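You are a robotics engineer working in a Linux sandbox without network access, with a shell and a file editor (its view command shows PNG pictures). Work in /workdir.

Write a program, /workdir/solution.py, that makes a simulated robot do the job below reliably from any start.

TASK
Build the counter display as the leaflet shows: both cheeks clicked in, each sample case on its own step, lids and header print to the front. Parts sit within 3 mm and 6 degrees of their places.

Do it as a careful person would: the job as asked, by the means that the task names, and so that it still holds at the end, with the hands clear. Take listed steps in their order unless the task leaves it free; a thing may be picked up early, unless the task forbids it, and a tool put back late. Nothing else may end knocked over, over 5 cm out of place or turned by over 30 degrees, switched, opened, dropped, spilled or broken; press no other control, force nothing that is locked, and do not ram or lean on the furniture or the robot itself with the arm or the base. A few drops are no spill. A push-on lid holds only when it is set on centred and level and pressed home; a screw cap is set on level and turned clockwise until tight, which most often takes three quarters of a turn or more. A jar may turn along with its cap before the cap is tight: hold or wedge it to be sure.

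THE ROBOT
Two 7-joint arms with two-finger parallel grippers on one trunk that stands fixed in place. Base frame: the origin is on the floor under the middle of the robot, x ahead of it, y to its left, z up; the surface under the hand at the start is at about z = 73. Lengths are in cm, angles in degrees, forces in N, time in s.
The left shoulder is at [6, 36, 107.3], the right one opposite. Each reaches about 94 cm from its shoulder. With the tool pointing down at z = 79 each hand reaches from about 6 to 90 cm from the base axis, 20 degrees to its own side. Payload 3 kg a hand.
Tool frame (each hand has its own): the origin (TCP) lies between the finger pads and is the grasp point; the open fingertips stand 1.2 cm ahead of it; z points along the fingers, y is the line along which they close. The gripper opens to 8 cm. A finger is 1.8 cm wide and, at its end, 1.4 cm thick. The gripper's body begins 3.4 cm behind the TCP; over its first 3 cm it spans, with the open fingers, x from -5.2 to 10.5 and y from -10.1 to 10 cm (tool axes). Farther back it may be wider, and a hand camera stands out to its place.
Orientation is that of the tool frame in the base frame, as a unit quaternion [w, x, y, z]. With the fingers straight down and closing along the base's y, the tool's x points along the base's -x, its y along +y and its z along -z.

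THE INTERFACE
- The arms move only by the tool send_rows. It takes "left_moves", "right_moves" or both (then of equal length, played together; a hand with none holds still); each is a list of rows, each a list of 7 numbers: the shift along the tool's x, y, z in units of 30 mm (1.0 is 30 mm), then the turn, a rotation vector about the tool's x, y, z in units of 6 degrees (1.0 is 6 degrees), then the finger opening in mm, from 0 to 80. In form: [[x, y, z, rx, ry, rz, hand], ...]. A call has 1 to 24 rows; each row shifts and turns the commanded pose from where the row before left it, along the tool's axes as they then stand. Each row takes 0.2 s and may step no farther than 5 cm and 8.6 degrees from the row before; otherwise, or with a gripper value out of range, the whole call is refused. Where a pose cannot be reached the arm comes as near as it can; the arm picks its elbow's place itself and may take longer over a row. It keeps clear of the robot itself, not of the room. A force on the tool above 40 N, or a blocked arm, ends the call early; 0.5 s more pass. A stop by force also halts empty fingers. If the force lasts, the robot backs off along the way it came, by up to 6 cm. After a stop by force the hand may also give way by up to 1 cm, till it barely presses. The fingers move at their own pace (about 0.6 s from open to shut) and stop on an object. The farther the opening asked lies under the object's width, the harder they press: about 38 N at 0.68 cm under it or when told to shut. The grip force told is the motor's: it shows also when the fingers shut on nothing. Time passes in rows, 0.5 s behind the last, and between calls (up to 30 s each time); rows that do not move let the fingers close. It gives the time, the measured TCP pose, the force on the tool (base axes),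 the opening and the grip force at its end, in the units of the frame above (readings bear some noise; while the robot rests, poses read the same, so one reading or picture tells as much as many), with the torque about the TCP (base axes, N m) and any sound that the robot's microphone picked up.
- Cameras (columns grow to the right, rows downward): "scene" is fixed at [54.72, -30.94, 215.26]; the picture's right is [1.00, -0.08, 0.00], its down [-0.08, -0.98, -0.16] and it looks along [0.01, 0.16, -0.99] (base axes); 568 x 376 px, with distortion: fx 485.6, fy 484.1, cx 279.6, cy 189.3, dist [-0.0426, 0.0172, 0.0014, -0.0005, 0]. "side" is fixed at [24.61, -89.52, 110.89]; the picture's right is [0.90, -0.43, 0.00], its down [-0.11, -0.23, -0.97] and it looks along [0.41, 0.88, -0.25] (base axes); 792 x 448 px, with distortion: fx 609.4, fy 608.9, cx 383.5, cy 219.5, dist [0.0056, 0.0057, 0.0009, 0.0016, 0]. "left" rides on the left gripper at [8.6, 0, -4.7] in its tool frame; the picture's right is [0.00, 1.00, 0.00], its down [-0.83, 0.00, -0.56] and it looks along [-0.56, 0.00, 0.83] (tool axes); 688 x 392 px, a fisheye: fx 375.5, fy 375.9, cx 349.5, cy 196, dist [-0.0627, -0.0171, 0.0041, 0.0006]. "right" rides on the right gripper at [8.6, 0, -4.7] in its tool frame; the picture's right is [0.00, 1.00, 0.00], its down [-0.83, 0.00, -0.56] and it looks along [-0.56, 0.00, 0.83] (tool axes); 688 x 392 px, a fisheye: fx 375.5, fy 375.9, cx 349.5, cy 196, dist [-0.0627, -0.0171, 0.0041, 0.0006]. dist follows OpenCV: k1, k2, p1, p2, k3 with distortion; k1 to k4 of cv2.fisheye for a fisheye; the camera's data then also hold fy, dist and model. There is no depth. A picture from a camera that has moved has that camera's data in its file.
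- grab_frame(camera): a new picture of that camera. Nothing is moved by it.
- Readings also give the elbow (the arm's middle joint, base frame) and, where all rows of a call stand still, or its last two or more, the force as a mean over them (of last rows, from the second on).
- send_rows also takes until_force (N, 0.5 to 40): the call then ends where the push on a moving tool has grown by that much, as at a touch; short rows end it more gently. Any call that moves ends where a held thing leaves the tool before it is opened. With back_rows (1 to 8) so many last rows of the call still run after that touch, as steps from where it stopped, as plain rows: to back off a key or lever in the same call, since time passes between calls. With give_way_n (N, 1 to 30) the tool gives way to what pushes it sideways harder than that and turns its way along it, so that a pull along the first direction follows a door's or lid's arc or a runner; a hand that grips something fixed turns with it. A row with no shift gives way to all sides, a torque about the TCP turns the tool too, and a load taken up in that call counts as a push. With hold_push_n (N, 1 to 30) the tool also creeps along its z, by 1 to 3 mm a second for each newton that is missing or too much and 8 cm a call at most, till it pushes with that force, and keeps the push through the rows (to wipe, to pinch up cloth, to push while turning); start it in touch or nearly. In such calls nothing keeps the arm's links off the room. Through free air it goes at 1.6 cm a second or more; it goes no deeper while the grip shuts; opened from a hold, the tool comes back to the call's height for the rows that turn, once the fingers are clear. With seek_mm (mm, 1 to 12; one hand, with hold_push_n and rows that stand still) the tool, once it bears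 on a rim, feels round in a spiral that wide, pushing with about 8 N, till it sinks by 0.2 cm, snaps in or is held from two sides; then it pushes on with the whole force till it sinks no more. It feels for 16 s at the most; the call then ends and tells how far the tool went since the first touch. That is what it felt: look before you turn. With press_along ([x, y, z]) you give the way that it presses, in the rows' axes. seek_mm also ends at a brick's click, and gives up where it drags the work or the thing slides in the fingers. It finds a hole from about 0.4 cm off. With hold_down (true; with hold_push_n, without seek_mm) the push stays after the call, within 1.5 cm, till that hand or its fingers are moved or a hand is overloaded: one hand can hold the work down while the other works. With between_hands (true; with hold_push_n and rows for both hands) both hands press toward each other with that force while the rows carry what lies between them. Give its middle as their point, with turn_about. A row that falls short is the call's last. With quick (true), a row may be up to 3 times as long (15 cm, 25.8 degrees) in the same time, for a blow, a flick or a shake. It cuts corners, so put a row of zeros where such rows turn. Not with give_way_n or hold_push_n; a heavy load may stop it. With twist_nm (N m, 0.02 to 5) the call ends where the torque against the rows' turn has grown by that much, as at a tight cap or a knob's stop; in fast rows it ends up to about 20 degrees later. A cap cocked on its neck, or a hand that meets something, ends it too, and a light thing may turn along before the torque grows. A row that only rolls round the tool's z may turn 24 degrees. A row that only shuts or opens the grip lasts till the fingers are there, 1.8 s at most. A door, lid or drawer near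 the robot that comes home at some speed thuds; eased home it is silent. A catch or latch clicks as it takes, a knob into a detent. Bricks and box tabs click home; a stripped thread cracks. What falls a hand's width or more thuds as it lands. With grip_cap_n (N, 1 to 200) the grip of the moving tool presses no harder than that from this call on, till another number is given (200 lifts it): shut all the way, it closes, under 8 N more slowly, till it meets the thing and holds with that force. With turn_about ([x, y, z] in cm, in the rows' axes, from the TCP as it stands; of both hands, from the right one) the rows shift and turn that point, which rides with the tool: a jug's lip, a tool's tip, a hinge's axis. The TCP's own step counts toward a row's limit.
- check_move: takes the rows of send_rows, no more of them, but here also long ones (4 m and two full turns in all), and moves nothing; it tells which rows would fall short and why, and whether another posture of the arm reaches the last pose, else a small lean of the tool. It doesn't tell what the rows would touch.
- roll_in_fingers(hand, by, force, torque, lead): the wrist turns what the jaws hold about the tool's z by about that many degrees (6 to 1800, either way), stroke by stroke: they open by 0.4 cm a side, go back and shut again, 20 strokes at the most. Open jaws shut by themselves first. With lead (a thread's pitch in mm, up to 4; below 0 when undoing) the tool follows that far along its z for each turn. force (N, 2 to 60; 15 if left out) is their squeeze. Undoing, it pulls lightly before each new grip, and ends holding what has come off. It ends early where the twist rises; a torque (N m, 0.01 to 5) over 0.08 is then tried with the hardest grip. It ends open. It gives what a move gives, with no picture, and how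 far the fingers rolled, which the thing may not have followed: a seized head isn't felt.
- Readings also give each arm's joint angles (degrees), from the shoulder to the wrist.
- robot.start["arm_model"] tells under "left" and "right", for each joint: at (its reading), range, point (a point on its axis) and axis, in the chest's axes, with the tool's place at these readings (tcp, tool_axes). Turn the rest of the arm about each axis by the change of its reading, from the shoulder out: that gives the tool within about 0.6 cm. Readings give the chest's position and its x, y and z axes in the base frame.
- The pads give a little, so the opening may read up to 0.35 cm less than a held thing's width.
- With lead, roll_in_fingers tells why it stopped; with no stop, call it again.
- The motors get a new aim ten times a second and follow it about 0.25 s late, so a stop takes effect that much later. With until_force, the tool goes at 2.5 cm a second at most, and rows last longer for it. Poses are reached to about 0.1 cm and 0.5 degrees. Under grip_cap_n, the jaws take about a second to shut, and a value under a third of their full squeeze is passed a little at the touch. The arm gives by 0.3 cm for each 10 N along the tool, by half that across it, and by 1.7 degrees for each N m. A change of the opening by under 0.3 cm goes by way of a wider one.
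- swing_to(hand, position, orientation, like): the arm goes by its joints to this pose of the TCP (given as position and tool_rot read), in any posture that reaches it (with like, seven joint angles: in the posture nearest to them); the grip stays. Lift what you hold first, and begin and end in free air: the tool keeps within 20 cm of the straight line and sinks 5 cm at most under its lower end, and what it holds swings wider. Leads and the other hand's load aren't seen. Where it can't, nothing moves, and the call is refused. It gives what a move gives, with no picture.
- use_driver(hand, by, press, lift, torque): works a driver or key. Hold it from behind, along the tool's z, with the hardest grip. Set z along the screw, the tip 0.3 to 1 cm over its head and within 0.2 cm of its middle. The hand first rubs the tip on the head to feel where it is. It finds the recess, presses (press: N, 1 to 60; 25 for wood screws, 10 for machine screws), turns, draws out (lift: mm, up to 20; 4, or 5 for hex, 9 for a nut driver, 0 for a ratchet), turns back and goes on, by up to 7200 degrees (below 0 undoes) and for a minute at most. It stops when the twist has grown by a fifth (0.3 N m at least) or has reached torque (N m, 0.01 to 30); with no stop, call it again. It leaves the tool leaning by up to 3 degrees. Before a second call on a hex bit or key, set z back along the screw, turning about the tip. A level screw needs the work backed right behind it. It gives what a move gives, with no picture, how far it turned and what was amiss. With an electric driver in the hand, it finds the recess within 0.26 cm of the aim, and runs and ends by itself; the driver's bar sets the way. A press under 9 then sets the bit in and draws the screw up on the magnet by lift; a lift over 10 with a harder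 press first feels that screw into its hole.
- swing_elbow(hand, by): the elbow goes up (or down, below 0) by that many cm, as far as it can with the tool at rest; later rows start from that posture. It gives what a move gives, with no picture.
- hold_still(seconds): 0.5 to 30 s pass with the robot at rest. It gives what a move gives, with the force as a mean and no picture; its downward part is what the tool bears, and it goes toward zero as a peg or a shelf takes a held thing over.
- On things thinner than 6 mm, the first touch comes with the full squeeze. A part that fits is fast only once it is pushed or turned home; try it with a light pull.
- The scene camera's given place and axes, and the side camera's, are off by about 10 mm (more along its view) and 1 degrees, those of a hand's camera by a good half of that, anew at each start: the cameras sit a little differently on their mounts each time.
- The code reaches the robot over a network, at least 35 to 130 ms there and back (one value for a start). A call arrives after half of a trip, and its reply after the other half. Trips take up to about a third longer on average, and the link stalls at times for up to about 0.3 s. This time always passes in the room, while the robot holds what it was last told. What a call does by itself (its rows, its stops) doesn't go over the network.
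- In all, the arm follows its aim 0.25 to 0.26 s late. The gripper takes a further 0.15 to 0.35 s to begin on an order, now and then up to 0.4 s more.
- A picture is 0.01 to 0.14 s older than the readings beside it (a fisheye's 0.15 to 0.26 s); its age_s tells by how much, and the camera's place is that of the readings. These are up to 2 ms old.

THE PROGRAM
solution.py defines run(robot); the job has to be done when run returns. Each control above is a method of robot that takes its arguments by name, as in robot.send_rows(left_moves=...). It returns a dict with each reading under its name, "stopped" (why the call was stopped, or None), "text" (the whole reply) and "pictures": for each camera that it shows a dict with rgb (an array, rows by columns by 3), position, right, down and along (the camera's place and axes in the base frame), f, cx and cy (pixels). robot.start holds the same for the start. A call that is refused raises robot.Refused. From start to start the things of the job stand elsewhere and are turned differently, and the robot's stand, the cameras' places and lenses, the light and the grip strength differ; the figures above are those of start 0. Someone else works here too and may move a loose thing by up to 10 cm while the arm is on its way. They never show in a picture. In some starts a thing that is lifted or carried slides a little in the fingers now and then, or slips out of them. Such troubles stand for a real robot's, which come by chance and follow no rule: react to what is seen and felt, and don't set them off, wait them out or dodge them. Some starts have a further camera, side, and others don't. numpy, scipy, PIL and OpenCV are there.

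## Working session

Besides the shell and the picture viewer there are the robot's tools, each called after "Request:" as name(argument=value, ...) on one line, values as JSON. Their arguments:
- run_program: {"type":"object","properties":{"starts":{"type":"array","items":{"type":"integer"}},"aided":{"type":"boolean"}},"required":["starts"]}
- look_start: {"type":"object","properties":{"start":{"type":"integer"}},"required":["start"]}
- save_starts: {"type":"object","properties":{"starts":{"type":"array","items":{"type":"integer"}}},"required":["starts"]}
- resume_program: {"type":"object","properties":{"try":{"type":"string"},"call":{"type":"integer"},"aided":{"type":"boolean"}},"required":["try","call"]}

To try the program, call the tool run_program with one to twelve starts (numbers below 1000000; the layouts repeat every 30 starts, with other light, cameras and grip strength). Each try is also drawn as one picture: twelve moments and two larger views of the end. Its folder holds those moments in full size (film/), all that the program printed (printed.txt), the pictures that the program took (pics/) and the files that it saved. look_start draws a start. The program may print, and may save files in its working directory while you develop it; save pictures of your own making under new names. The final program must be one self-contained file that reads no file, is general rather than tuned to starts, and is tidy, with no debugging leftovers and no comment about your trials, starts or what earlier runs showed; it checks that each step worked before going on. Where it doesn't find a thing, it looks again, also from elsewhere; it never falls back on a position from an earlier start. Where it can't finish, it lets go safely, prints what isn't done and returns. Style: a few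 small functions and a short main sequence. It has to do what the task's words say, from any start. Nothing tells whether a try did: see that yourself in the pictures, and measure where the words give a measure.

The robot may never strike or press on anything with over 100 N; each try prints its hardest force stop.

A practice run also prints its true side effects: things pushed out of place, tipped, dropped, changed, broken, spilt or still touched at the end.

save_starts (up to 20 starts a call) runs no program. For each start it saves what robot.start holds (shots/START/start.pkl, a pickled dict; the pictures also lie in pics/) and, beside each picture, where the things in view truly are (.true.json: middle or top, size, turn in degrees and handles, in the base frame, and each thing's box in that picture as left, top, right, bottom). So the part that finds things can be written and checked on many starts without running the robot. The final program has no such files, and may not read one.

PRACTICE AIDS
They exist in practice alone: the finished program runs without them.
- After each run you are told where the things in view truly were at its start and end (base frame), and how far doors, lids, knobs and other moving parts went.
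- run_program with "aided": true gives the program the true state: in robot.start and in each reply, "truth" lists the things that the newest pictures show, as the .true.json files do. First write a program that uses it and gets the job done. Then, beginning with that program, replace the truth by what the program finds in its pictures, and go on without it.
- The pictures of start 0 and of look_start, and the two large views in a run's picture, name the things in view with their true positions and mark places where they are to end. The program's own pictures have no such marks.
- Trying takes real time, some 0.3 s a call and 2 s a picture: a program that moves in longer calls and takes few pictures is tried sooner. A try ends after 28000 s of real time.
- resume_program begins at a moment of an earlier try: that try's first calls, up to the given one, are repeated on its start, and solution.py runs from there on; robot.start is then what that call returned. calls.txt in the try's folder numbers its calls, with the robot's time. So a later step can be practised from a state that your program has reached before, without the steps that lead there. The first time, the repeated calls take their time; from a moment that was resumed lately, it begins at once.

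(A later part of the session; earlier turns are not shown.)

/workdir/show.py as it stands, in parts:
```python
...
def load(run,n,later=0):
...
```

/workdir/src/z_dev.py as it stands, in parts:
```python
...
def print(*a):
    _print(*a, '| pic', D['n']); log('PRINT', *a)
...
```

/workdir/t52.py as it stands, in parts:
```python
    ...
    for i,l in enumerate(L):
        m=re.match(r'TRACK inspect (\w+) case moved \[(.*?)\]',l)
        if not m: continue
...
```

View /workdir/runs/032_start1090/film.png

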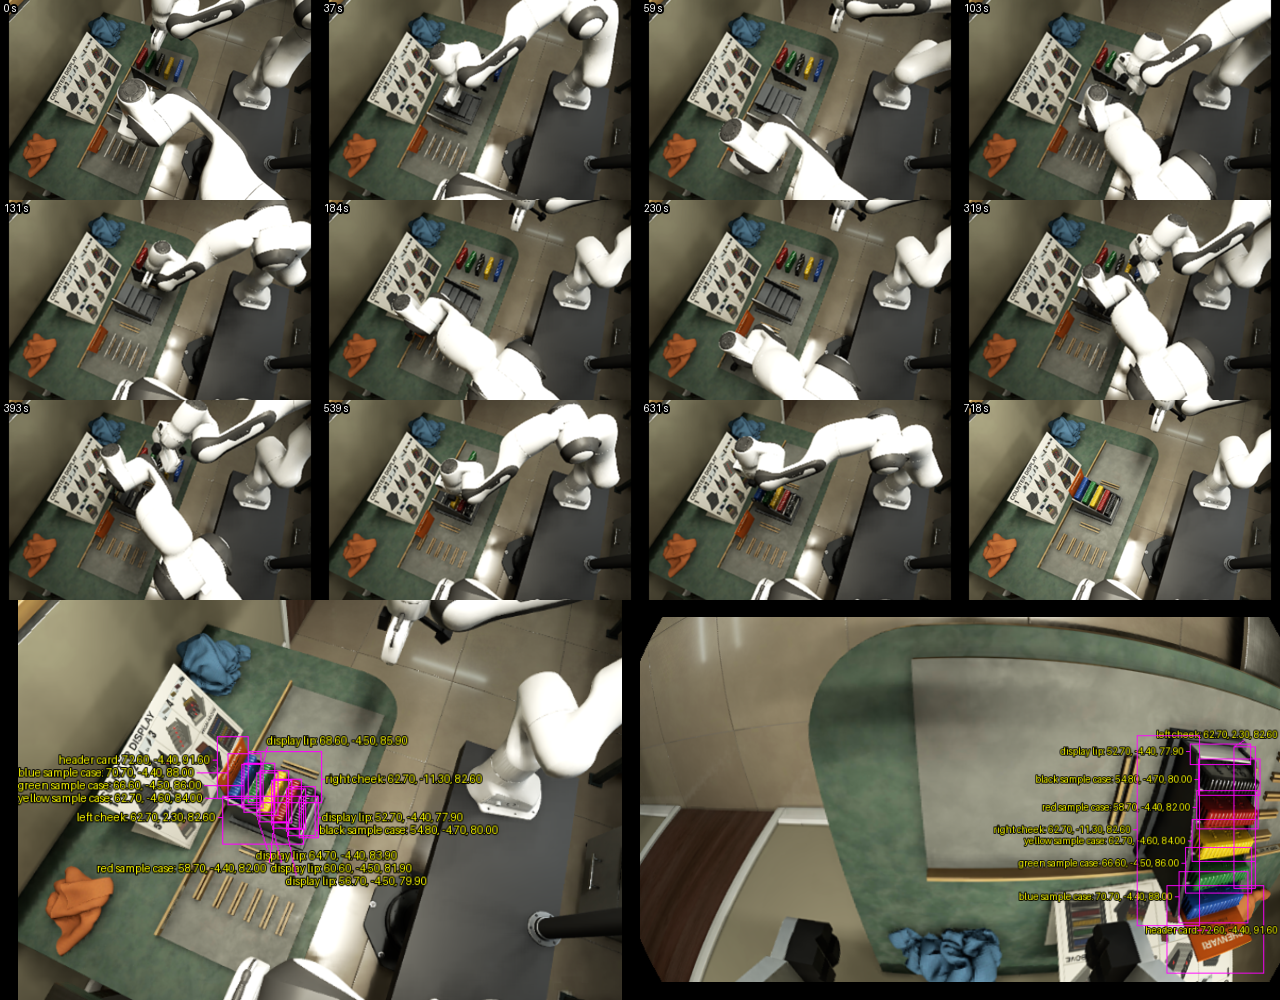

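```bash
cd /workdir; wc -l src/*; cat src/f_job.py
```

```text
  235 src/a_geometry.py
  215 src/b_vision.py
   81 src/c_find.py
  181 src/d_arms.py
  254 src/e_survey.py
  274 src/f_job.py
  252 src/g_rescue.py
  130 src/h_main.py
  101 src/z_dev.py
 1723 total


# ---------------------------------------------------------------- moving a part

# gap: of the fingers around it; tips: heights of the fingertips on it, the deepest grip first; floor: how low
# over its place the fingertips may come; rim: how deep its place lies; rub: the force that takes it down;
# shown: the share of its outline that must be seen in its place.
Handling = collections.namedtuple("Handling", "gap tips floor rim rub shown")
HANDLING = {"cheek": Handling(3.0, (6.8, 7.8), 0, 1.2, 6, 0.6),
            "lip": Handling(2.2, (1.6,), 0, 4.5, 10, 0.62),
            "case": Handling(3.3, (4.5, 5.4, 6.35), 6.3, 5.8, 4, 0.4),
            "header": Handling(3.0, (11.4, 12.1, 12.8), 0, 6.3, 10, 0.62)}
GUIDED = 2.0               # a lip with both ends this low is between its rails, and slides down by itself


def tip_height(grip):
    return grip[2, 3] - 1.2 * abs(grip[2, 2]) - 0.9 * abs(grip[2, 0])


def stance(part):
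    """The pose that a hand goes by; a part that leans but little is drawn upright by the fingers."""
    return upright(part.pose) if abs(part.pose[2, 0]) < 0.1 else part.pose


def grips(bench, part):
    """Hands and their poses on the top edge of a part, the deepest and plainest first."""
    own, heights = side_of(bench, part), HANDLING[part.kind].tips
    if part.kind == "cheek":
        options = [(own, tool((0, 0.3, 0), -90, 15), tips) for tips in heights]
    else:
        options = itertools.product((own, -own), (1, -1), (0, 1.25, -1.25, 2.5, -2.5, 3.5, 5.4), range(0, 95, 5), heights)
        options = [(side, tool((0, side * facing * offset, 0), -90 * side * facing, lean), tips)
                   for side, facing, offset, lean, tips
                   in sorted(options, key=lambda o: 6 * (o[0] != own) - 15 * o[1] + abs(o[2]) + o[3] / 6 + 4 * o[4])]
    return [(bench.arms[side], up(T, tips - tip_height(T))) for side, T, tips in options]


def leeway(bench, part, opening, T):
    """How near the open hand comes to the board and the other parts on its way down to a pose."""
    shape, others = hand_shape(opening), [other for other in bench.parts if other is not part]
    return min(apply(T, shape.points)[:, 2].min() - BOARD, *(clearance(shape, up(T, rise), others) for rise in (0, 2, 5)))


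def choose_grip(bench, part, goal, rim, can_take):
    """A hand and grip with which a part can be taken and then let down at the goal."""
    way, options = HANDLING[part.kind], grips(bench, part)
    alone = [Part(part.name, part.shape)]
    for least, height in ((0.2, 3.5), (0.2, 2), (0, 1.5)):
        for arm, grip in options:
            top, end = up(goal @ grip, rim + height), up(goal @ grip, max(0, way.floor - tip_height(grip)))
            if (arm.reaches(top) and arm.reaches(end) and can_take(arm, grip, top[2, 3], least)
                    and clearance(hand_shape(way.gap), grip, alone) > 0.3 and leeway(bench, part, way.gap, end) > least):
                return arm, grip
    raise Trouble(f"no hand can take the {part.name} to its place")


def take_hold(arm, part, grip):
    """Shuts the fingers on a part, which they square up with the hand."""
    arm.fingers(0)
    if not 0.5 * part.shape.size[0] < arm.width < part.shape.size[0] + 0.5:
        raise Trouble(f"the fingers missed the {part.name}")
    _, y, z, roll, _, _ = six(grip @ inv(arm.pose) @ part.pose)
    arm.load = part
    part.put(arm.pose @ inv(grip) @ pose((0, y, z), (roll, 0, 0)), arm)


def pick(bench, part, goal, rim):
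    """Grips a part for a move to the goal; one that stands on the board is looked at once more from just above."""
    way = HANDLING[part.kind]

    def can_take(arm, grip, level, least):
        T = stance(part) @ grip
        return arm.reaches(T) and arm.reaches(up(T, level - T[2, 3])) and leeway(bench, part, way.gap, T) > least

    arm, grip = choose_grip(bench, part, goal, rim, can_take)
    above = way.tips[-1] + 3.5 - tip_height(grip)
    wider = [way.gap + more for more in (0.5, 1) if leeway(bench, part, way.gap + more, stance(part) @ grip) > 0.6]
    arm.opening = max([way.gap] + wider)
    bench.travel(arm, stance(part) @ up(grip, above))
    lean = 5 * (part.kind == "header")
    if part.base is None and track([arm.picture()], bench.parts, part, (0.2, 0.02, 0.01, 0.01, 0.2 + lean / 5, 1),
                                   (0.6, 0, 0, 0, lean, 2), (0.05, 1, 1, 1, 0.5, 1)) < 0.42:
        raise Trouble(f"the {part.name} is no longer where it was")
    part.origin = stance(part)
    arm.go(part.origin @ up(grip, above - 0.5))
    if arm.feel(part.origin @ grip, 4, 0.5):
        raise Trouble(f"the fingers met something at the {part.name}")
    take_hold(arm, part, grip)


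def let_go(arm, base=None):
    part, arm.load = arm.load, None
    part.put(part.pose, base)
    arm.fingers(min(8, max(HANDLING[part.kind].gap, arm.width + 0.7)))
    arm.go(up(arm.aim, 5.5), 2)


def side_view(bench, arm, part):
    """The free hand's picture of a part, slantwise from the front; both hands also find the foot anew."""
    cheek = part.kind == "cheek"
    frame = pose(apply(part.pose, (0, 4 * cheek, 3)), (0, 0, heading(bench.foot.pose)))
    view = bench.look(arm.other, frame, (0, 0, 0), 28, arm.side * (40 + 20 * cheek), 28, shy=True)
    track_foot(bench, [view, arm.picture()])
    return view


def gauge(bench, arm):
    """Measures how the load lies in the fingers."""
    view = side_view(bench, arm, arm.load)
    if track([view], bench.parts, arm.load, IN_FINGERS, (0, 1.5, 3.6, 9, 0, 0), (1, 0.1, 0.1, 1.5, 1, 1)) < 0.5:
        raise Trouble(f"the {arm.load.name} cannot be made out in the fingers")


def beside(bench, part, gap):
    """A part's place; for a cheek that much farther from the steps."""
    return bench.foot.pose @ pose((0, gap * np.sign(part.place[1, 3]), 0)) @ part.place


def leave_row(bench, arm):
    """Takes a case out of the row and away from the board's edges, so that it is raised where nothing loose stands."""
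    x, y, z = apply(inv(bench.board), arm.load.pose[:3, 3])
    if abs(y) > 17 and z < 3:
        for shift in ((0, AISLE * np.sign(y) - y, 3.5 - z), (np.clip(x, -5, 3) - x, 0, 0)):
            goal = pose(bench.board[:3, :3] @ shift) @ arm.aim
            path = [up(T, goal[2, 3] - T[2, 3]) for T in steps(arm.aim, goal, 1)]
            for T in list(itertools.takewhile(lambda T: arm.reaches(T) and bench.room(arm, T) > 0.5, path))[-1:]:
                arm.go(T)


def hover(bench, arm):
    """Carries the load over its place."""
    part = arm.load
    poses = [up(beside(bench, part, 1.3), HANDLING[part.kind].rim + height) @ inv(part.local) for height in (3.5, 2.5, 1.5)]
    arm.go(up(arm.aim, 2), 0.7)
    if part.kind == "case":
        leave_row(bench, arm)
    bench.travel(arm, next((T for T in poses if arm.reaches(T)), poses[-1]))


def enter(arm, home):
    """Dips the load's near corner into the opening, feels for the end wall and levels it there."""
    part, way = arm.load, HANDLING[arm.load.kind]
    near, half = np.sign(apply(inv(part.local), MOUNT[:3, 3])[1]), part.shape.size[1] / 2
    tilt = math.degrees(0.6 / half)
    push, play = (0.45, 0.12) if part.kind == "cheek" else (0.15, -0.05)    # past the wall, and back from it

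    def hand(outward, height, tilt):
        corner = pose((0, near * (half + outward), way.rim + height), (-near * tilt, 0, 0))
        return home @ corner @ pose((0, -near * half, 0)) @ inv(part.local)

    arm.settle(hand(-0.45, 0.7, tilt))
    if arm.feel(hand(-0.45, -0.6, tilt), 3):
        return False
    arm.feel(hand(push, -0.6, tilt), 3, 0.08)
    outward = near * apply(inv(home) @ part.pose, (0, near * half, 0))[1] - half
    arm.feel(hand(max(outward - play, -0.05), -0.6, 0), 5, angle=1)
    return apply(inv(home) @ part.pose, (0, -near * half, 0))[2] < way.rim - 0.3


def slot_in(bench, arm):
    """Lets a plate down into its slots, and presses a cheek until it snaps; tells whether that worked."""
    part, snaps = arm.load, arm.snaps
    home = beside(bench, part, 0.1)
    if not enter(arm, home):
        return False
    arm.lower(part.pose[2, 3] - home[2, 3] + 0.6, HANDLING[part.kind].rub)
    height = part.pose[2, 3] - home[2, 3]
    if part.kind == "lip" and 0.35 < height < GUIDED:
        gauge(bench, arm)
        return apply(inv(home) @ part.pose, [(0, -6.55, 0), (0, 6.55, 0)])[:, 2].max() < GUIDED
    if part.kind != "cheek":
        return height < 0.35
    for force in (18, 26):
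        if arm.snaps == snaps and part.pose[2, 3] - home[2, 3] < 0.6:
            arm.lower(1.4, force, 0.15)
    part.clicked = arm.snaps > snaps
    return part.clicked


def set_down(bench, arm):
    """Lowers a case behind its lip, clear of the next step; tells whether it got there."""
    part, way = arm.load, HANDLING["case"]
    home, lowest = bench.foot.pose @ part.place, way.floor - tip_height(inv(part.local))

    def steer(x, height):
        for _ in range(8):
            arm.go(home @ pose((x, 0, height)) @ inv(part.local), 2)
            if norm(apply(inv(home), part.pose[:3, 3])[:2] - (x, 0)) < 0.08:
                break

    steer(-0.2, min(part.pose[2, 3] - home[2, 3], way.rim + 1))
    if arm.feel(home @ pose((-0.2, 0, max(lowest, 0.4))) @ inv(part.local), way.rub):
        return False
    if lowest > 0.4:            # the fingers may go no deeper: the case slides down, and they take it by its top
        grip = up(inv(part.local), lowest)
        arm.load = None
        part.put(up(part.pose, home[2, 3] - part.pose[2, 3]))
        arm.fingers(way.gap)
        take_hold(arm, part, grip)
        arm.go(up(arm.aim, 0.3))
    steer(0, 0.15)
    return True


def insert(bench, arm):
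    """Takes the load to its place; a case is only gauged if it does not go in at once."""
    part = arm.load
    if part.kind == "case":
        if (abs(six(inv(bench.foot.pose @ part.place) @ part.pose)) < (1, 1, 1, 9, 9, 9)).all():
            arm.go(up(arm.aim, 0.35))
        else:
            hover(bench, arm)
            track_foot(bench, [arm.picture()])
        if set_down(bench, arm):
            return
    for _ in range(3):
        hover(bench, arm)
        gauge(bench, arm)
        if (set_down if part.kind == "case" else slot_in)(bench, arm):
            return
    raise Trouble(f"the {part.name} does not go in")


def find_in_slots(views, parts, plate):
    """Fits a plate level in its place or, if it does not show there, stuck higher up.  Returns the support."""
    fit(views, parts, {plate: SEATED}, (2, 2))
    if support(views, parts, plate) < 0.7:
        plate.local = plate.place
        track(views, parts, plate, IN_SLOTS, (0, 0, 4.5, 5, 0, 0), (1, 1, 0.1, 1, 1, 1))
    return support(views, parts, plate) * (plate.local[2, 3] > plate.place[2, 3] - 0.5)


def inspect(bench, arm, part, *more_views):
    """Measures how a part that has been let go sits in its place, and which way a case faces."""
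    part.put(bench.foot.pose @ part.place, bench.foot)
    if part.kind == "case":
        views = [arm.picture(), bench.look(arm, part.pose, (-1.2, 0, 5.2), 20, 0, 10), *more_views]
        track_foot(bench, views)
        seen = track(views, bench.parts, part, ON_STEP, (0.6, 0.5, 0, 0, 0, 4), (0.1, 0.1, 1, 1, 1, 1))
        if (print_contrast(views[1], part, bench.parts) or LETTERED) < LETTERED:
            part.local = part.local @ turn(180)
    else:
        seen = find_in_slots([side_view(bench, arm, part), *more_views], bench.parts, part)
    if seen < HANDLING[part.kind].shown:
        part.put(part.pose)
        raise Trouble(f"the {part.name} is not to be seen in its place")
    if part.kind != "case" and sits_right(bench, part):
        part.local = part.place


def sits_right(bench, part):
    if part.base is not bench.foot:
        return False
    x, y, z, roll, _, yaw = six(inv(part.place) @ part.local)
    if part.kind == "case":
        return math.hypot(x, y) < 0.14 and abs(yaw) < 4
    return part.clicked if part.kind == "cheek" else z < 0.3 and abs(roll) < 3


def make_room(bench, plate):
    """Slides the header inward along its holder, or a lip outward, so that a hand gets at the lip's middle."""
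    y = apply(inv(bench.board), plate.pose[:3, 3])[1]
    goal = pose(bench.board[:3, 1] * ({"header": 19.6, "lip": 30.6}[plate.kind] - y)) @ upright(plate.pose)
    if not isinstance(plate.base, Arm):
        pick(bench, plate, goal, 0)
    arm = plate.base
    arm.go(up(arm.aim, 0.15))
    arm.go(up(goal, 0.15) @ inv(plate.local), 1)
    arm.lower(0.6, 3)
    let_go(arm)
    plate.origin = plate.pose
    if plate.kind == "header":
        read_face(bench, plate, 0)
    return True
```

```bash
cd /workdir; ls; ls runs/032_start1090/film runs/031_start1085 | head -60; cat f.sh; cat src/z_dev.py
```

```text
P4.pkl
build.sh
cal006.pkl
cal43.pkl
cal45.pkl
dev.py
e1.py
e2.py
e3.py
ed.py
ep.py
ev.pkl
exp1.py
exp2.py
f.sh
geo.py
h1.py
lg.sh
lib0.py
lv.py
main.py
mont.py
old
pics
runs
shots
show.py
solution.py
src
stage.sh
start0
t1.py
t10.py
t11.py
t12.py
t13.py
t14.py
t15.py
t16.py
t17.py
t18.py
t19.py
t2.py
t20.py
t21.py
t22.py
t23.py
t24.py
t25.py
t26.py
t27.py
t28.py
t29.py
t3.py
t30.py
t31.py
t32.py
t33.py
t34.py
t35.py
t36.py
t37.py
t38.py
t39.py
t4.py
t40.py
t41.py
t42.py
t43.py
t44.py
t45.py
t46.py
t47.py
t48.py
t49.py
t5.py
t50.py
t51.py
t52.py
t53.py
t54.py
t55.py
t56.py
t57.py
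t58.py
t59.py
t6.py
t60.py
t61.py
t62.py
t63.py
t64.py
t65.py
t66.py
t67.py
t68.py
t69.py
t7.py
t70.py
t71.py
t72.py
t73.py
t74.py
t75.py
t76.py
t77.py
t78.py
t79.py
t8.py
t80.py
t80b.py
t81.py
t82.py
t83.py
t9.py
tdev.py
v
vd.py
vis.py
x1.py
x2.py
x3.py
runs/031_start1085:
calls.txt
end.pkl
film
film.png
log.txt
p001.pkl
p002.pkl
p003.pkl
p004.pkl
p005.pkl
p006.pkl
p007.pkl
p008.pkl
p009.pkl
p010.pkl
p011.pkl
p012.pkl
p013.pkl
p014.pkl
p015.pkl
p016.pkl
p017.pkl
p018.pkl
p019.pkl
p020.pkl
p021.pkl
p022.pkl
p023.pkl
p024.pkl
p025.pkl
p026.pkl
p027.pkl
p028.pkl
p029.pkl
p030.pkl
p031.pkl
p032.pkl
p033.pkl
p034.pkl
p035.pkl
p036.pkl
p037.pkl
p038.pkl
p039.pkl
p040.pkl
p041.pkl
p042.pkl
p043.pkl
p044.pkl
p045.pkl
p046.pkl
p047.pkl
p048.pkl
p049.pkl
p050.pkl
p051.pkl
p052.pkl
p053.pkl
p054.pkl
f () 
{ 
    python lv.py $1 $2 $3 '^(r|l) |PRINT|GRIP|TRACK|FOUND' | sed -E 's/ e \[[^]]*\]//; s/\] \[[^]]*\] w/] w/' | cut -c1-${4:-150}
}
g () 
{ 
    python lv.py $1 $2 $3 "$4" | sed -E 's/ e \[[^]]*\]//; s/\] \[[^]]*\] w/] w/; s/ t [0-9.]+//' | cut -c1-${5:-130}
}


# ---------------------------------------------------------------- DEV ONLY
import pickle, sys, traceback, time
np.set_printoptions(precision=2, suppress=True, linewidth=200)
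D = dict(n=0, truth={}, bench=None, log=[])
kind = lambda p: p.kind
def log(*a):
    D['log'].append(' '.join(str(x) for x in a)); open('log.txt', 'a').write(D['log'][-1] + '\n')
def caller():
    return '/'.join(f.name for f in traceback.extract_stack() if f.name in ('survey_foot','survey_plates','locate','relocate','survey_cases','hand_over','fetch','drag','stand_up','read_face','pick','gauge','inspect','make_room','insert','look_again','clear_hands','enter','set_down'))
def state():
    b = D['bench']
    return [(p.name, p.pose, p.base.name if p.base is not None else None) for p in b.parts], {a.name: (a.pose, a.width, a.camera.local) for a in b.arms.values()}
def picture(self):
    self.read(self.robot.hold_still(seconds=0.5)); self.check_load()
    r = self.robot.grab_frame(camera=self.name)
    t = r.get('truth') or []
    t = t['things'] if isinstance(t, dict) else t
    D['last_truth'] = t
    D['n'] += 1
    pickle.dump(dict(pic=r['pictures'][self.name], hand=self.name, last={k: v for k, v in self.reply.items() if k not in ('pictures', 'truth')}, truth=t, state=state(), tag=caller()), open('p%03d.pkl' % D['n'], 'wb'))
    log('pic', D['n'], self.name, caller(), 't', self.reply['t'])
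    v = View(r['pictures'][self.name], self, self.other); v.truth = t; v.n = D['n']
    return v
Arm.picture = picture
_send = Arm.send
def send(self, poses, **o):
    try:
        return _send(self, poses, **o)
    finally:
        logsend(self, poses, o)
def logsend(self, poses, o):
    q = self.reply
    extra = [l for l in q['text'].split('\n') if not l.startswith(('left_', 'right_', 'chest', 't:', 'stops so far', 'left joints', 'right joints'))]
    log('   ', self.name[0], caller(), len(poses), o or '', self.pose[:3, 3], 'e', np.r_[self.pose[:3, 3] - poses[-1][:3, 3], six(self.pose @ inv(poses[-1]))[3:]], 'F', q[self.name + '_ft_force'], q[self.name + '_ft_torque'], 'w', self.width, 't', q['t'], [e[:150].replace('the force on the tool changed by as much as was asked','touch').split('; the commanded')[0] for e in extra] or '')
Arm.send = send
def true_error(part, views):
    key = {'case': part.name.split()[0] + ' sample', 'foot': 'foot', 'lip': 'lip'}.get(kind(part), part.name)
    c = apply(part.pose, (0, 0, {'case': 4, 'foot': 4.9, 'lip': 1.9, 'header': 7.6, 'cheek': 7.8}[kind(part)]))
    if kind(part) == 'cheek': c = c + part.pose[:3, 0] * (-0.2 if 'left' in part.name else 0.2)
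    ts = [t for v in views for t in getattr(v, 'truth', []) if key in t['name']]
    if not ts: return None
    t = min(ts, key=lambda t: norm(c - t['centre']))
    return np.r_[c - t['centre'], (heading(part.pose) - t['yaw']) % 90 if 0 else (heading(part.pose) - t['yaw'] + 45) % 90 - 45, t['tilt']]
_fit = fit
def fit(views, parts, free, reaches=(6, 4, 2.5, 2)):
    before = {p: p.local for p in free}
    _fit(views, parts, free, reaches)
    for p in free:
        if isinstance(p, Part):
            log('  fit', caller(), p.name, [getattr(v,'n',0) for v in views], 'moved', six(inv(before[p]) @ p.local), 'err', true_error(p, views), 'sup', np.array([support([v], parts, p) for v in views]))
_search = search
def search(views, parts, part, *a):
    before = part.local
    _search(views, parts, part, *a)
    log('  search', part.name, 'moved', six(inv(before) @ part.local))
_track = track
def track(views, parts, part, *a):
    before = part.local
    r = _track(views, parts, part, *a)
    log('TRACK', caller(), part.name, 'moved', six(inv(before) @ part.local), 'err', true_error(part, views), 'sup %.2f' % r)
    return r
_print = print
def print(*a):
    _print(*a, '| pic', D['n']); log('PRINT', *a)
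_choose = choose_grip
def choose_grip(bench, part, *a, **k):
    log('WANT', part.name, six(inv(bench.board) @ part.pose))
    t0 = time.process_time()
    arm, grip = _choose(bench, part, *a, **k)
    log('GRIP', part.name, arm.name, grip[:3, 3], 'tips %.2f' % tip_height(grip), 'lean', round(math.degrees(math.acos(min(1, -grip[2, 2])))), 'cpu %.1f' % (time.process_time() - t0))
    return arm, grip
_pc = print_contrast
def print_contrast(view, part, parts):
    r = _pc(view, part, parts); log('  contrast', part.name, r); return r
_cf = check_found
def check_found(views, parts, sought, *a):
    log('FOUND', [(p.name, round(support(views, parts, p), 2)) for p in sought]); _cf(views, parts, sought, *a)
_init = Bench.__init__
def init(self, robot):
    _init(self, robot); D['bench'] = self
Bench.__init__ = init
_re = Arm.raise_elbow
def raise_elbow(self):
    j, T = self.reply[self.name + '_joint angles'], self.pose
    _re(self)
    if self.reply[self.name + '_joint angles'] is not j: log('ELBOW', self.name, np.array(j), np.array(self.reply[self.name + '_joint angles']), six(inv(T) @ self.pose))
Arm.raise_elbow = raise_elbow
def verdict():
    r = D['bench'].arms[1].robot.grab_frame(camera='scene'); t = r.get('truth') or []
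    t = t['things'] if isinstance(t, dict) else t
    pickle.dump(t, open('end.pkl', 'wb'))
_run = run
def run(robot):
    try:
        _run(robot)
    except Exception as e:
        log(traceback.format_exc()); print('EXC', repr(e), caller(), D['n'])
    verdict()
    print('t', D['bench'].arms[1].reply['t'], 'pics', D['n'], 'cpu %.0f' % time.process_time(), 'MB', __import__('resource').getrusage(0).ru_maxrss // 1024)
```

```bash
cd /workdir; ls runs | awk -F_ '{print $1}' | uniq -c | tr '\n' ';'; echo; grep -h "TRACK inspect.*case" runs/02[0-8]*/log.txt | grep -v "err None" | sed -E 's/TRACK inspect //' | sort | cut -c1-150 | head -90
```

```text
      1 003;      1 004;      1 005;      6 006;      4 007;      6 008;      6 009;     10 010;      6 011;      1 012;     12 013;      1 014;      1 015;      1 016;      1 017;      2 018;      1 019;      4 020;      2 021;     12 022;     12 023;      2 024;     12 025;      6 026;      2 027;      2 028;     12 029;     12 030;     10 031;     10 032;
black case moved [ 0.    0.09  0.    0.   -0.   -0.26] err [ 0.01 -0.08 -0.    0.79  0.  ] sup 0.62
black case moved [ 0.   -0.07 -0.    0.    0.   -0.29] err [-0.07  0.03  0.   -0.65  0.  ] sup 0.75
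black case moved [ 0.01  0.07  0.    0.    0.   -0.58] err [-0.13  0.01 -0.   -0.37  0.  ] sup 0.71
black case moved [ 0.01 -0.    0.    0.   -0.   -0.15] err [-0.1   0.05  0.   -0.18  0.  ] sup 0.61
black case moved [ 0.01 -0.   -0.   -0.    0.    0.12] err [-0.09 -0.14 -0.   -0.33  0.  ] sup 0.61
black case moved [ 0.01 -0.03  0.   -0.    0.    1.34] err [-0.05 -0.03  0.    0.98  0.  ] sup 0.56
black case moved [ 0.01 -0.09 -0.    0.    0.   -0.01] err [-0.03 -0.02 -0.   -0.07  0.  ] sup 0.70
black case moved [ 0.01 -0.25 -0.    0.    0.   -0.51] err [-0.05  0.05 -0.    0.11  0.  ] sup 0.73
black case moved [ 0.02  0.04  0.   -0.   -0.    0.07] err [-0.05  0.03  0.    0.19  0.  ] sup 0.53
black case moved [ 0.02  0.09 -0.   -0.   -0.    1.29] err [-0.06 -0.08  0.    0.91  0.  ] sup 0.55
black case moved [ 0.02  0.21  0.   -0.   -0.    0.83] err [-0.07 -0.07  0.    0.14  0.  ] sup 0.54
black case moved [ 0.02 -0.05 -0.   -0.    0.    0.11] err [-0.07 -0.    0.    0.17  0.  ] sup 0.71
black case moved [ 0.03  0.12  0.    0.    0.   -0.01] err [ 0.06  0.02  0.   -0.72  0.  ] sup 0.73
black case moved [ 0.03  0.34  0.   -0.    0.   -0.56] err [ 0.05  0.01  0.   -0.63  0.  ] sup 0.68
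black case moved [ 0.03 -0.05  0.   -0.   -0.    0.03] err [-0.08 -0.08 -0.    0.01  0.  ] sup 0.66
black case moved [ 0.04 -0.17 -0.   -0.    0.    0.48] err [ 0.04  0.02 -0.    0.33  0.  ] sup 0.80
black case moved [ 0.05 -0.11 -0.    0.    0.    0.35] err [-0.18  0.03 -0.    0.36  0.  ] sup 0.65
black case moved [ 0.05 -0.13 -0.   -0.    0.   -0.38] err [ 0.04 -0.05 -0.   -0.34  0.  ] sup 0.81
black case moved [ 0.06  0.07 -0.   -0.    0.   -0.34] err [-0.03 -0.03 -0.   -0.14  0.  ] sup 0.76
black case moved [ 0.06 -0.02 -0.   -0.    0.   -0.6 ] err [ 0.09  0.04 -0.   -0.7   0.  ] sup 0.67
black case moved [ 0.08 -0.21 -0.   -0.   -0.   -0.16] err [ -2.76  18.58   3.8  -28.25  93.  ] sup 0.74
black case moved [ 0.12 -0.01 -0.    0.   -0.   -0.3 ] err [ 0.   -0.   -0.   -0.46  0.  ] sup 0.78
black case moved [-0.    0.03 -0.   -0.   -0.    0.31] err [-0.04 -0.04 -0.    0.55  0.  ] sup 0.80
black case moved [-0.   -0.04 -0.   -0.    0.    0.09] err [ 0.04 -0.1  -0.   -0.21  0.  ] sup 0.82
black case moved [-0.   -0.05  0.   -0.   -0.    0.28] err [-0.04 -0.04  0.   -0.28  0.  ] sup 0.81
black case moved [-0.   -0.05 -0.   -0.   -0.   -0.08] err [-0.16 -0.12 -0.   -0.06  0.  ] sup 0.46
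black case moved [-0.01  0.04 -0.   -0.   -0.    0.35] err [-0.05  0.    0.    0.42  0.  ] sup 0.71
black case moved [-0.01 -0.07 -0.   -0.    0.   -0.24] err [-0.03  0.04  0.   -0.05  0.  ] sup 0.78
black case moved [-0.02  0.07 -0.    0.   -0.    0.27] err [-0.05  0.05  0.    0.56  0.  ] sup 0.45
black case moved [-0.02  0.08 -0.   -0.   -0.    0.16] err [-0.03  0.03 -0.    0.38  0.  ] sup 0.64
black case moved [-0.02  0.1   0.   -0.    0.   -0.65] err [-0.06  0.    0.    0.03  0.  ] sup 0.60
black case moved [-0.02 -0.06 -0.    0.   -0.   -0.36] err [ 0.   -0.01 -0.    0.3   0.  ] sup 0.82
black case moved [-0.02 -0.24 -0.    0.   -0.   -0.01] err [-0.04 -0.01 -0.    0.42  0.  ] sup 0.77
black case moved [-0.03  0.15  0.    0.   -0.    0.53] err [ 0.01  0.    0.   -0.51  0.  ] sup 0.63
black case moved [-0.03 -0.01 -0.   -0.    0.    0.35] err [ 0.02  0.02 -0.   -0.11  0.  ] sup 0.70
black case moved [-0.03 -0.1  -0.   -0.   -0.    0.38] err [ 0.03 -0.06 -0.    1.04  0.  ] sup 0.58
black case moved [-0.03 -0.36 -0.   -0.    0.   -0.61] err [-0.03 -0.04 -0.    0.17  0.  ] sup 0.78
black case moved [-0.04  0.04  0.   -0.   -0.    0.46] err [-0.07 -0.14  0.   -0.84  0.  ] sup 0.43
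black case moved [-0.04 -0.12 -0.    0.    0.   -0.23] err [-0.07  0.1  -0.    0.14  0.  ] sup 0.58
black case moved [-0.05 -0.09 -0.   -0.    0.    0.33] err [ 0.04  0.06 -0.   -0.84  0.  ] sup 0.72
black case moved [-0.05 -0.11 -0.   -0.   -0.    0.15] err [-0.01 -0.01 -0.    0.42  0.  ] sup 0.74
black case moved [-0.06 -0.13  0.   -0.    0.   -0.46] err [-0.11 -0.08  0.    0.43  0.  ] sup 0.60
black case moved [-0.07  0.05 -0.   -0.   -0.    0.54] err [ -2.9   18.84   3.8  -27.57  93.  ] sup 0.87
black case moved [-0.07  0.23  0.    0.   -0.   -0.14] err [-0.07  0.05 -0.    0.05  0.  ] sup 0.65
black case moved [-0.07 -0.01  0.    0.   -0.    0.3 ] err [-0.05 -0.05  0.    0.55  0.  ] sup 0.55
black case moved [-0.08 -0.01 -0.   -0.    0.   -0.08] err [-0.01  0.03 -0.   -0.36  0.  ] sup 0.87
black case moved [-0.08 -0.03 -0.   -0.   -0.   -0.32] err [-0.   0.  -0.  -0.1  0. ] sup 0.80
black case moved [-0.09  0.07 -0.   -0.   -0.   -1.24] err [-0.12  0.    0.   -0.44  0.  ] sup 0.68
black case moved [-0.1  -0.07  0.   -0.   -0.    0.05] err [-0.07  0.13  0.    0.34  0.  ] sup 0.82
black case moved [-0.11 -0.1   0.   -0.   -0.    0.86] err [-0.19 -0.03 -0.    1.24  0.  ] sup 0.65
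black case moved [-0.13 -0.03  0.    0.   -0.    0.41] err [-0.22  0.13  0.   -0.21  0.  ] sup 0.57
black case moved [0.11 0.03 0.   0.   0.   0.03] err [-0.07 -0.05  0.   -0.1   0.  ] sup 0.62
blue case moved [ 0.    0.09  0.   -0.   -0.    0.1 ] err [ 0.08  0.04  0.   -0.69  0.  ] sup 0.68
blue case moved [ 0.    0.11 -0.   -0.    0.    0.13] err [ 0.02  0.03 -0.    0.17  0.  ] sup 0.79
blue case moved [ 0.    0.23 -0.   -0.    0.   -0.2 ] err [ 0.04  0.02 -0.    0.41  0.  ] sup 0.85
blue case moved [ 0.01  0.02  0.   -0.   -0.   -2.35] err [-0.07  0.19 -0.   -1.22  0.  ] sup 0.57
blue case moved [ 0.01  0.06 -0.   -0.    0.   -0.46] err [-0.    0.03 -0.    0.23  0.  ] sup 0.85
blue case moved [ 0.01 -0.1  -0.    0.    0.    0.05] err [-0.07  0.02 -0.   -0.31  0.  ] sup 0.87
blue case moved [ 0.01 -0.24  0.    0.   -0.    0.69] err [-0.05 -0.02  0.   -0.42  0.  ] sup 0.65
blue case moved [ 0.02  0.    0.   -0.    0.   -0.5 ] err [-0.07  0.03  0.   -0.97  0.  ] sup 0.58
blue case moved [ 0.02  0.03 -0.    0.    0.    0.09] err [-0.02 -0.02 -0.    0.62  0.  ] sup 0.82
blue case moved [ 0.02  0.06 -0.   -0.    0.   -1.06] err [ 0.01 -0.04 -0.   -0.46  0.  ] sup 0.81
blue case moved [ 0.02 -0.05 -0.   -0.    0.    0.43] err [ 0.07  0.01 -0.   -0.33  0.  ] sup 0.87
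blue case moved [ 0.03  0.03  0.   -0.   -0.    0.12] err [ 0.02 -0.07  0.    0.11  0.  ] sup 0.64
blue case moved [ 0.03  0.08  0.   -0.    0.   -0.57] err [ 0.03 -0.05  0.   -0.19  0.  ] sup 0.63
blue case moved [ 0.04  0.05  0.    0.   -0.   -0.34] err [-0.1   0.19  0.   -0.92  0.  ] sup 0.58
blue case moved [ 0.04 -0.02  0.   -0.    0.   -0.38] err [-0.12  0.   -0.   -0.13  0.  ] sup 0.57
blue case moved [ 0.04 -0.14  0.   -0.    0.   -0.4 ] err [-0.13 -0.08  0.   -0.15  0.  ] sup 0.54
blue case moved [ 0.05  0.05 -0.    0.    0.   -0.6 ] err [ 0.02 -0.04 -0.   -0.2   0.  ] sup 0.85
blue case moved [ 0.05 -0.09 -0.   -0.    0.   -0.55] err [-0.07  0.01 -0.   -0.11  0.  ] sup 0.86
blue case moved [ 0.05 -0.15 -0.   -0.    0.   -0.01] err [ 0.01 -0.05 -0.    0.36  0.  ] sup 0.75
blue case moved [ 0.06 -0.16 -0.    0.    0.   -0.51] err [-0.    0.02 -0.    0.56  0.  ] sup 0.87
blue case moved [ 0.08  0.14 -0.   -0.    0.   -0.14] err [-0.04 -0.02 -0.    0.36  0.  ] sup 0.72
blue case moved [ 0.12  0.   -0.   -0.    0.   -0.59] err [ 0.05 -0.06 -0.   -0.66  0.  ] sup 0.88
blue case moved [ 0.13 -0.01  0.    0.   -0.   -0.55] err [-0.01 -0.04  0.   -1.    0.  ] sup 0.62
blue case moved [ 0.19  0.05  0.   -0.   -0.   -0.64] err [-0.11 -0.1  -0.   -0.89  0.  ] sup 0.50
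blue case moved [ 0.19 -0.02 -0.   -0.    0.   -0.09] err [-0.   -0.02 -0.    0.56  0.  ] sup 0.81
blue case moved [ 0.25  0.17 -0.   -0.    0.    0.78] err [-0.05  0.01 -0.   -0.33  0.  ] sup 0.88
blue case moved [-0.    0.11 -0.   -0.   -0.   -0.87] err [-0.04 -0.03 -0.    0.27  0.  ] sup 0.82
blue case moved [-0.   -0.01  0.   -0.   -0.    0.14] err [-0.19  0.14  0.    0.28  0.  ] sup 0.68
blue case moved [-0.   -0.06  0.   -0.   -0.   -0.11] err [-0.14  0.01  0.   -0.42  0.  ] sup 0.65
blue case moved [-0.   -0.06 -0.   -0.    0.    0.17] err [62.94 36.5  86.8  -8.31 90.  ] sup 0.68
blue case moved [-0.   -0.12  0.   -0.    0.   -0.03] err [-0.07  0.04  0.   -0.6   0.  ] sup 0.58
blue case moved [-0.01  0.03 -0.    0.    0.    0.07] err [-0.04 -0.03 -0.   -0.37  0.  ] sup 0.87
blue case moved [-0.01  0.04 -0.    0.   -0.    0.24] err [ 0.06  0.01 -0.    0.57  0.  ] sup 0.81
blue case moved [-0.01  0.14 -0.   -0.   -0.    0.69] err [-0.01  0.03 -0.    0.48  0.  ] sup 0.84
blue case moved [-0.01  0.28  0.   -0.   -0.   -1.38] err [-0.03  0.07  0.   -0.37  0.  ] sup 0.64
blue case moved [-0.01 -0.06 -0.    0.    0.    0.13] err [ 0.01  0.   -0.    0.05  0.  ] sup 0.85
blue case moved [-0.02  0.01 -0.   -0.    0.    0.03] err [-0.   -0.02  0.   -0.32  0.  ] sup 0.88
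blue case moved [-0.02  0.06 -0.   -0.    0.    0.42] err [-0.25  0.15 -0.    0.3   0.  ] sup 0.65
```

```bash
cd /workdir; cat src/h_main.py; python - <<'E'
import pickle,glob
for f in sorted(glob.glob('runs/0*/end.pkl')):
    t=pickle.load(open(f,'rb'))
    if t: last=(f,t)
print(last[0]); 
for x in last[1][:4]: print(x)
E
```

```text
# ---------------------------------------------------------------- the job

COLOURS = ("black", "red", "yellow", "green", "blue")          # the leaflet's order, from the front
PATIENCE = 4                                                   # how often the same trouble is put up with


def take(bench, part):
    """Gets a part into a hand; a lip that has fallen among the others is left for last."""
    if part.base is None and part.kind == "lip" and lies(part):
        other = next((lip for lip in bench.parts if lip.kind == "lip" and lip.base is None and not lies(lip)), part)
        part.local, other.local, part.origin = other.local, part.local, other.origin
    if part.base is None and lies(part):
        fetch(bench, part)
        return
    if part.base is None and part.kind == "case" and abs(part.pose[2, 0]) > 0.3:
        stand_up(bench, part)
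    if part.base is None and part.kind in ("case", "header"):
        keep_looking(read_face, bench, part)
    pick(bench, part, bench.foot.pose @ part.place, HANDLING[part.kind].rim)


def put_in(bench, part):
    """Takes a part from wherever it is to its place; tells whether it then sits right."""
    if not sits_right(bench, part):
        if not isinstance(part.base, Arm):
            take(bench, part)
        if part.base.width > part.shape.size[0] + 1.7:
            hand_over(bench, part.base)
        arm = part.base
        insert(bench, arm)
        let_go(arm, bench.foot)
        inspect(bench, arm, part)
    return sits_right(bench, part)


def put_back(bench, arm):
    """Sets the load down where it was taken from."""
    goal = arm.load.origin @ inv(arm.load.local)
    bench.travel(arm, up(goal, 11))
    arm.feel(up(goal, -1), 5)
    let_go(arm)


def back_off(arm):
    """Opens an empty hand that may still be around something, and lifts it clear."""
    if not arm.load and arm.opening < 8:
        arm.fingers(max(arm.opening, 3.3))
        with contextlib.suppress(OutOfReach):
            arm.go(up(arm.aim, 5), 2)


def look_again(bench, part):
    """Finds the foot and a part anew after a failed step: in the fingers, in its place or on the board."""
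    over_place = part.base is not None or norm((part.pose - bench.foot.pose @ part.place)[:2, 3]) < 3
    if part.base is None and part.origin is not None:
        part.put(part.origin)
    for arm in bench.arms.values():
        back_off(arm)
    views = keep_looking(find_foot, bench)
    if isinstance(part.base, Arm):
        return
    side = side_of(bench, part)
    if over_place:
        with contextlib.suppress(Trouble):
            return inspect(bench, bench.arms[side], part, *views)
        part.put(part.origin)
    keep_looking(relocate, bench, part)


def persist(step, bench, part):
    """Repeats a step on a part until it has worked; a grip with which it fails twice is given up."""
    lost, holders, troubles = False, [None], collections.Counter()
    for _ in range(12):
        try:
            if lost:
                if isinstance(part.base, Arm) and holders[-2:] == [part.base] * 2:
                    put_back(bench, part.base)
                    holders.append(None)
                look_again(bench, part)
            if step(bench, part):
                return
            lost = False
        except Trouble as trouble:
            print(trouble)
            lost, holders = True, holders + [part.base]
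            troubles[str(trouble)] += 1
            if troubles[str(trouble)] > PATIENCE:
                break
    raise Trouble(f"the {part.name} could not be put in")


def clear_hands(bench):
    """Sets down what a hand still holds, where it was taken from, and parks both hands."""
    for arm in bench.arms.values():
        with contextlib.suppress(Trouble):
            if arm.load:
                put_back(bench, arm)
        with contextlib.suppress(Trouble):
            back_off(arm)
            bench.park(arm)


def kit():
    """The parts with their places on the foot, in the leaflet's order."""
    cheeks = [Part(f"{name} cheek", cheek_shape(side), place=pose((0, side * 7, 0.6), (0, 0, 90)))
              for name, side in (("left", 1), ("right", -1))]
    lips = [Part("white lip", LIP, place=pose((4 * step - 10.06, 0, 1.8 + 2 * step))) for step in range(5)]
    cases = [Part(f"{colour} case", CASE, place=pose((4 * step - 8, 0, 1.8 + 2 * step))) for step, colour in enumerate(COLOURS)]
    return cheeks, lips, cases, Part("header", HEADER, place=pose((10, 0, 9.8)))


def run(robot):
    bench = Bench(robot)
    cheeks, lips, cases, header = kit()
    parts = cheeks + lips + cases + [header]
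    try:
        overview = keep_looking(survey_foot, bench, cheeks)
        keep_looking(survey_plates, bench, lips, header, overview)
        keep_looking(survey_cases, bench, cases)
        bench.rails = rails(bench.board, cheeks + lips + [header])
        for part in parts:
            if part is lips[0]:
                for plate in [header] + [lip for lip in lips if abs(lip.pose[0, 3] - header.pose[0, 3]) < 11]:
                    persist(make_room, bench, plate)
            persist(put_in, bench, part)
    except (Trouble, robot.Refused) as trouble:
        print(f"Stopped: {trouble}.  Not in place:", ", ".join(part.name for part in parts if not sits_right(bench, part)))
    clear_hands(bench)
runs/028_start131/end.pkl
{'name': 'display lip', 'centre': [48.3, 28.0, 76.1], 'size': [13.1, 0.3, 3.8], 'yaw': -90.0, 'tilt': 0, 'foot_top_z': [74.2, 78.0]}
{'name': 'display lip', 'centre': [52.9, 28.0, 76.1], 'size': [13.1, 0.3, 3.8], 'yaw': -90.0, 'tilt': 0, 'foot_top_z': [74.2, 78.0]}
{'name': 'display lip', 'centre': [57.5, 28.0, 76.1], 'size': [13.1, 0.3, 3.8], 'yaw': -90.0, 'tilt': 0, 'foot_top_z': [74.2, 78.0]}
{'name': 'display lip', 'centre': [62.1, 28.0, 76.1], 'size': [13.1, 0.3, 3.8], 'yaw': -90.0, 'tilt': 0, 'foot_top_z': [74.2, 78.0]}
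```

```bash
cd /workdir; ls runs/032_start1103/film; ls runs/032_start1103/pics | head -5; ls runs/032_start1103/pics | wc -l; tail -3 runs/032_start1103/calls.txt | cut -c1-300
```

```text
00_0s.png
01_41s.png
02_64s.png
03_109s.png
04_153s.png
05_214s.png
06_266s.png
07_370s.png
08_510s.png
09_664s.png
10_736s.png
11_822s.png
000_left.json
000_left.png
000_right.json
000_right.png
000_scene.json
192
549 814.0 s send_rows
550 819.7 s send_rows
551 822.3 s send_rows
```

```bash
cd /workdir; python - <<'E'
from PIL import Image
ss=[1088,1094,1097,1100,1103,1108,1111,1116,1119]
for k,grp in enumerate((ss[:4],ss[4:8],ss[8:])):
    W=Image.new('RGB',(1280,400*len(grp)))
    for i,s in enumerate(grp):
        W.paste(Image.open(f'runs/032_start{s}/film.png').crop((0,600,1280,1000)),(0,400*i))
    W.save(f'v/end{k}.png')
E
```

```text
(no output)
```

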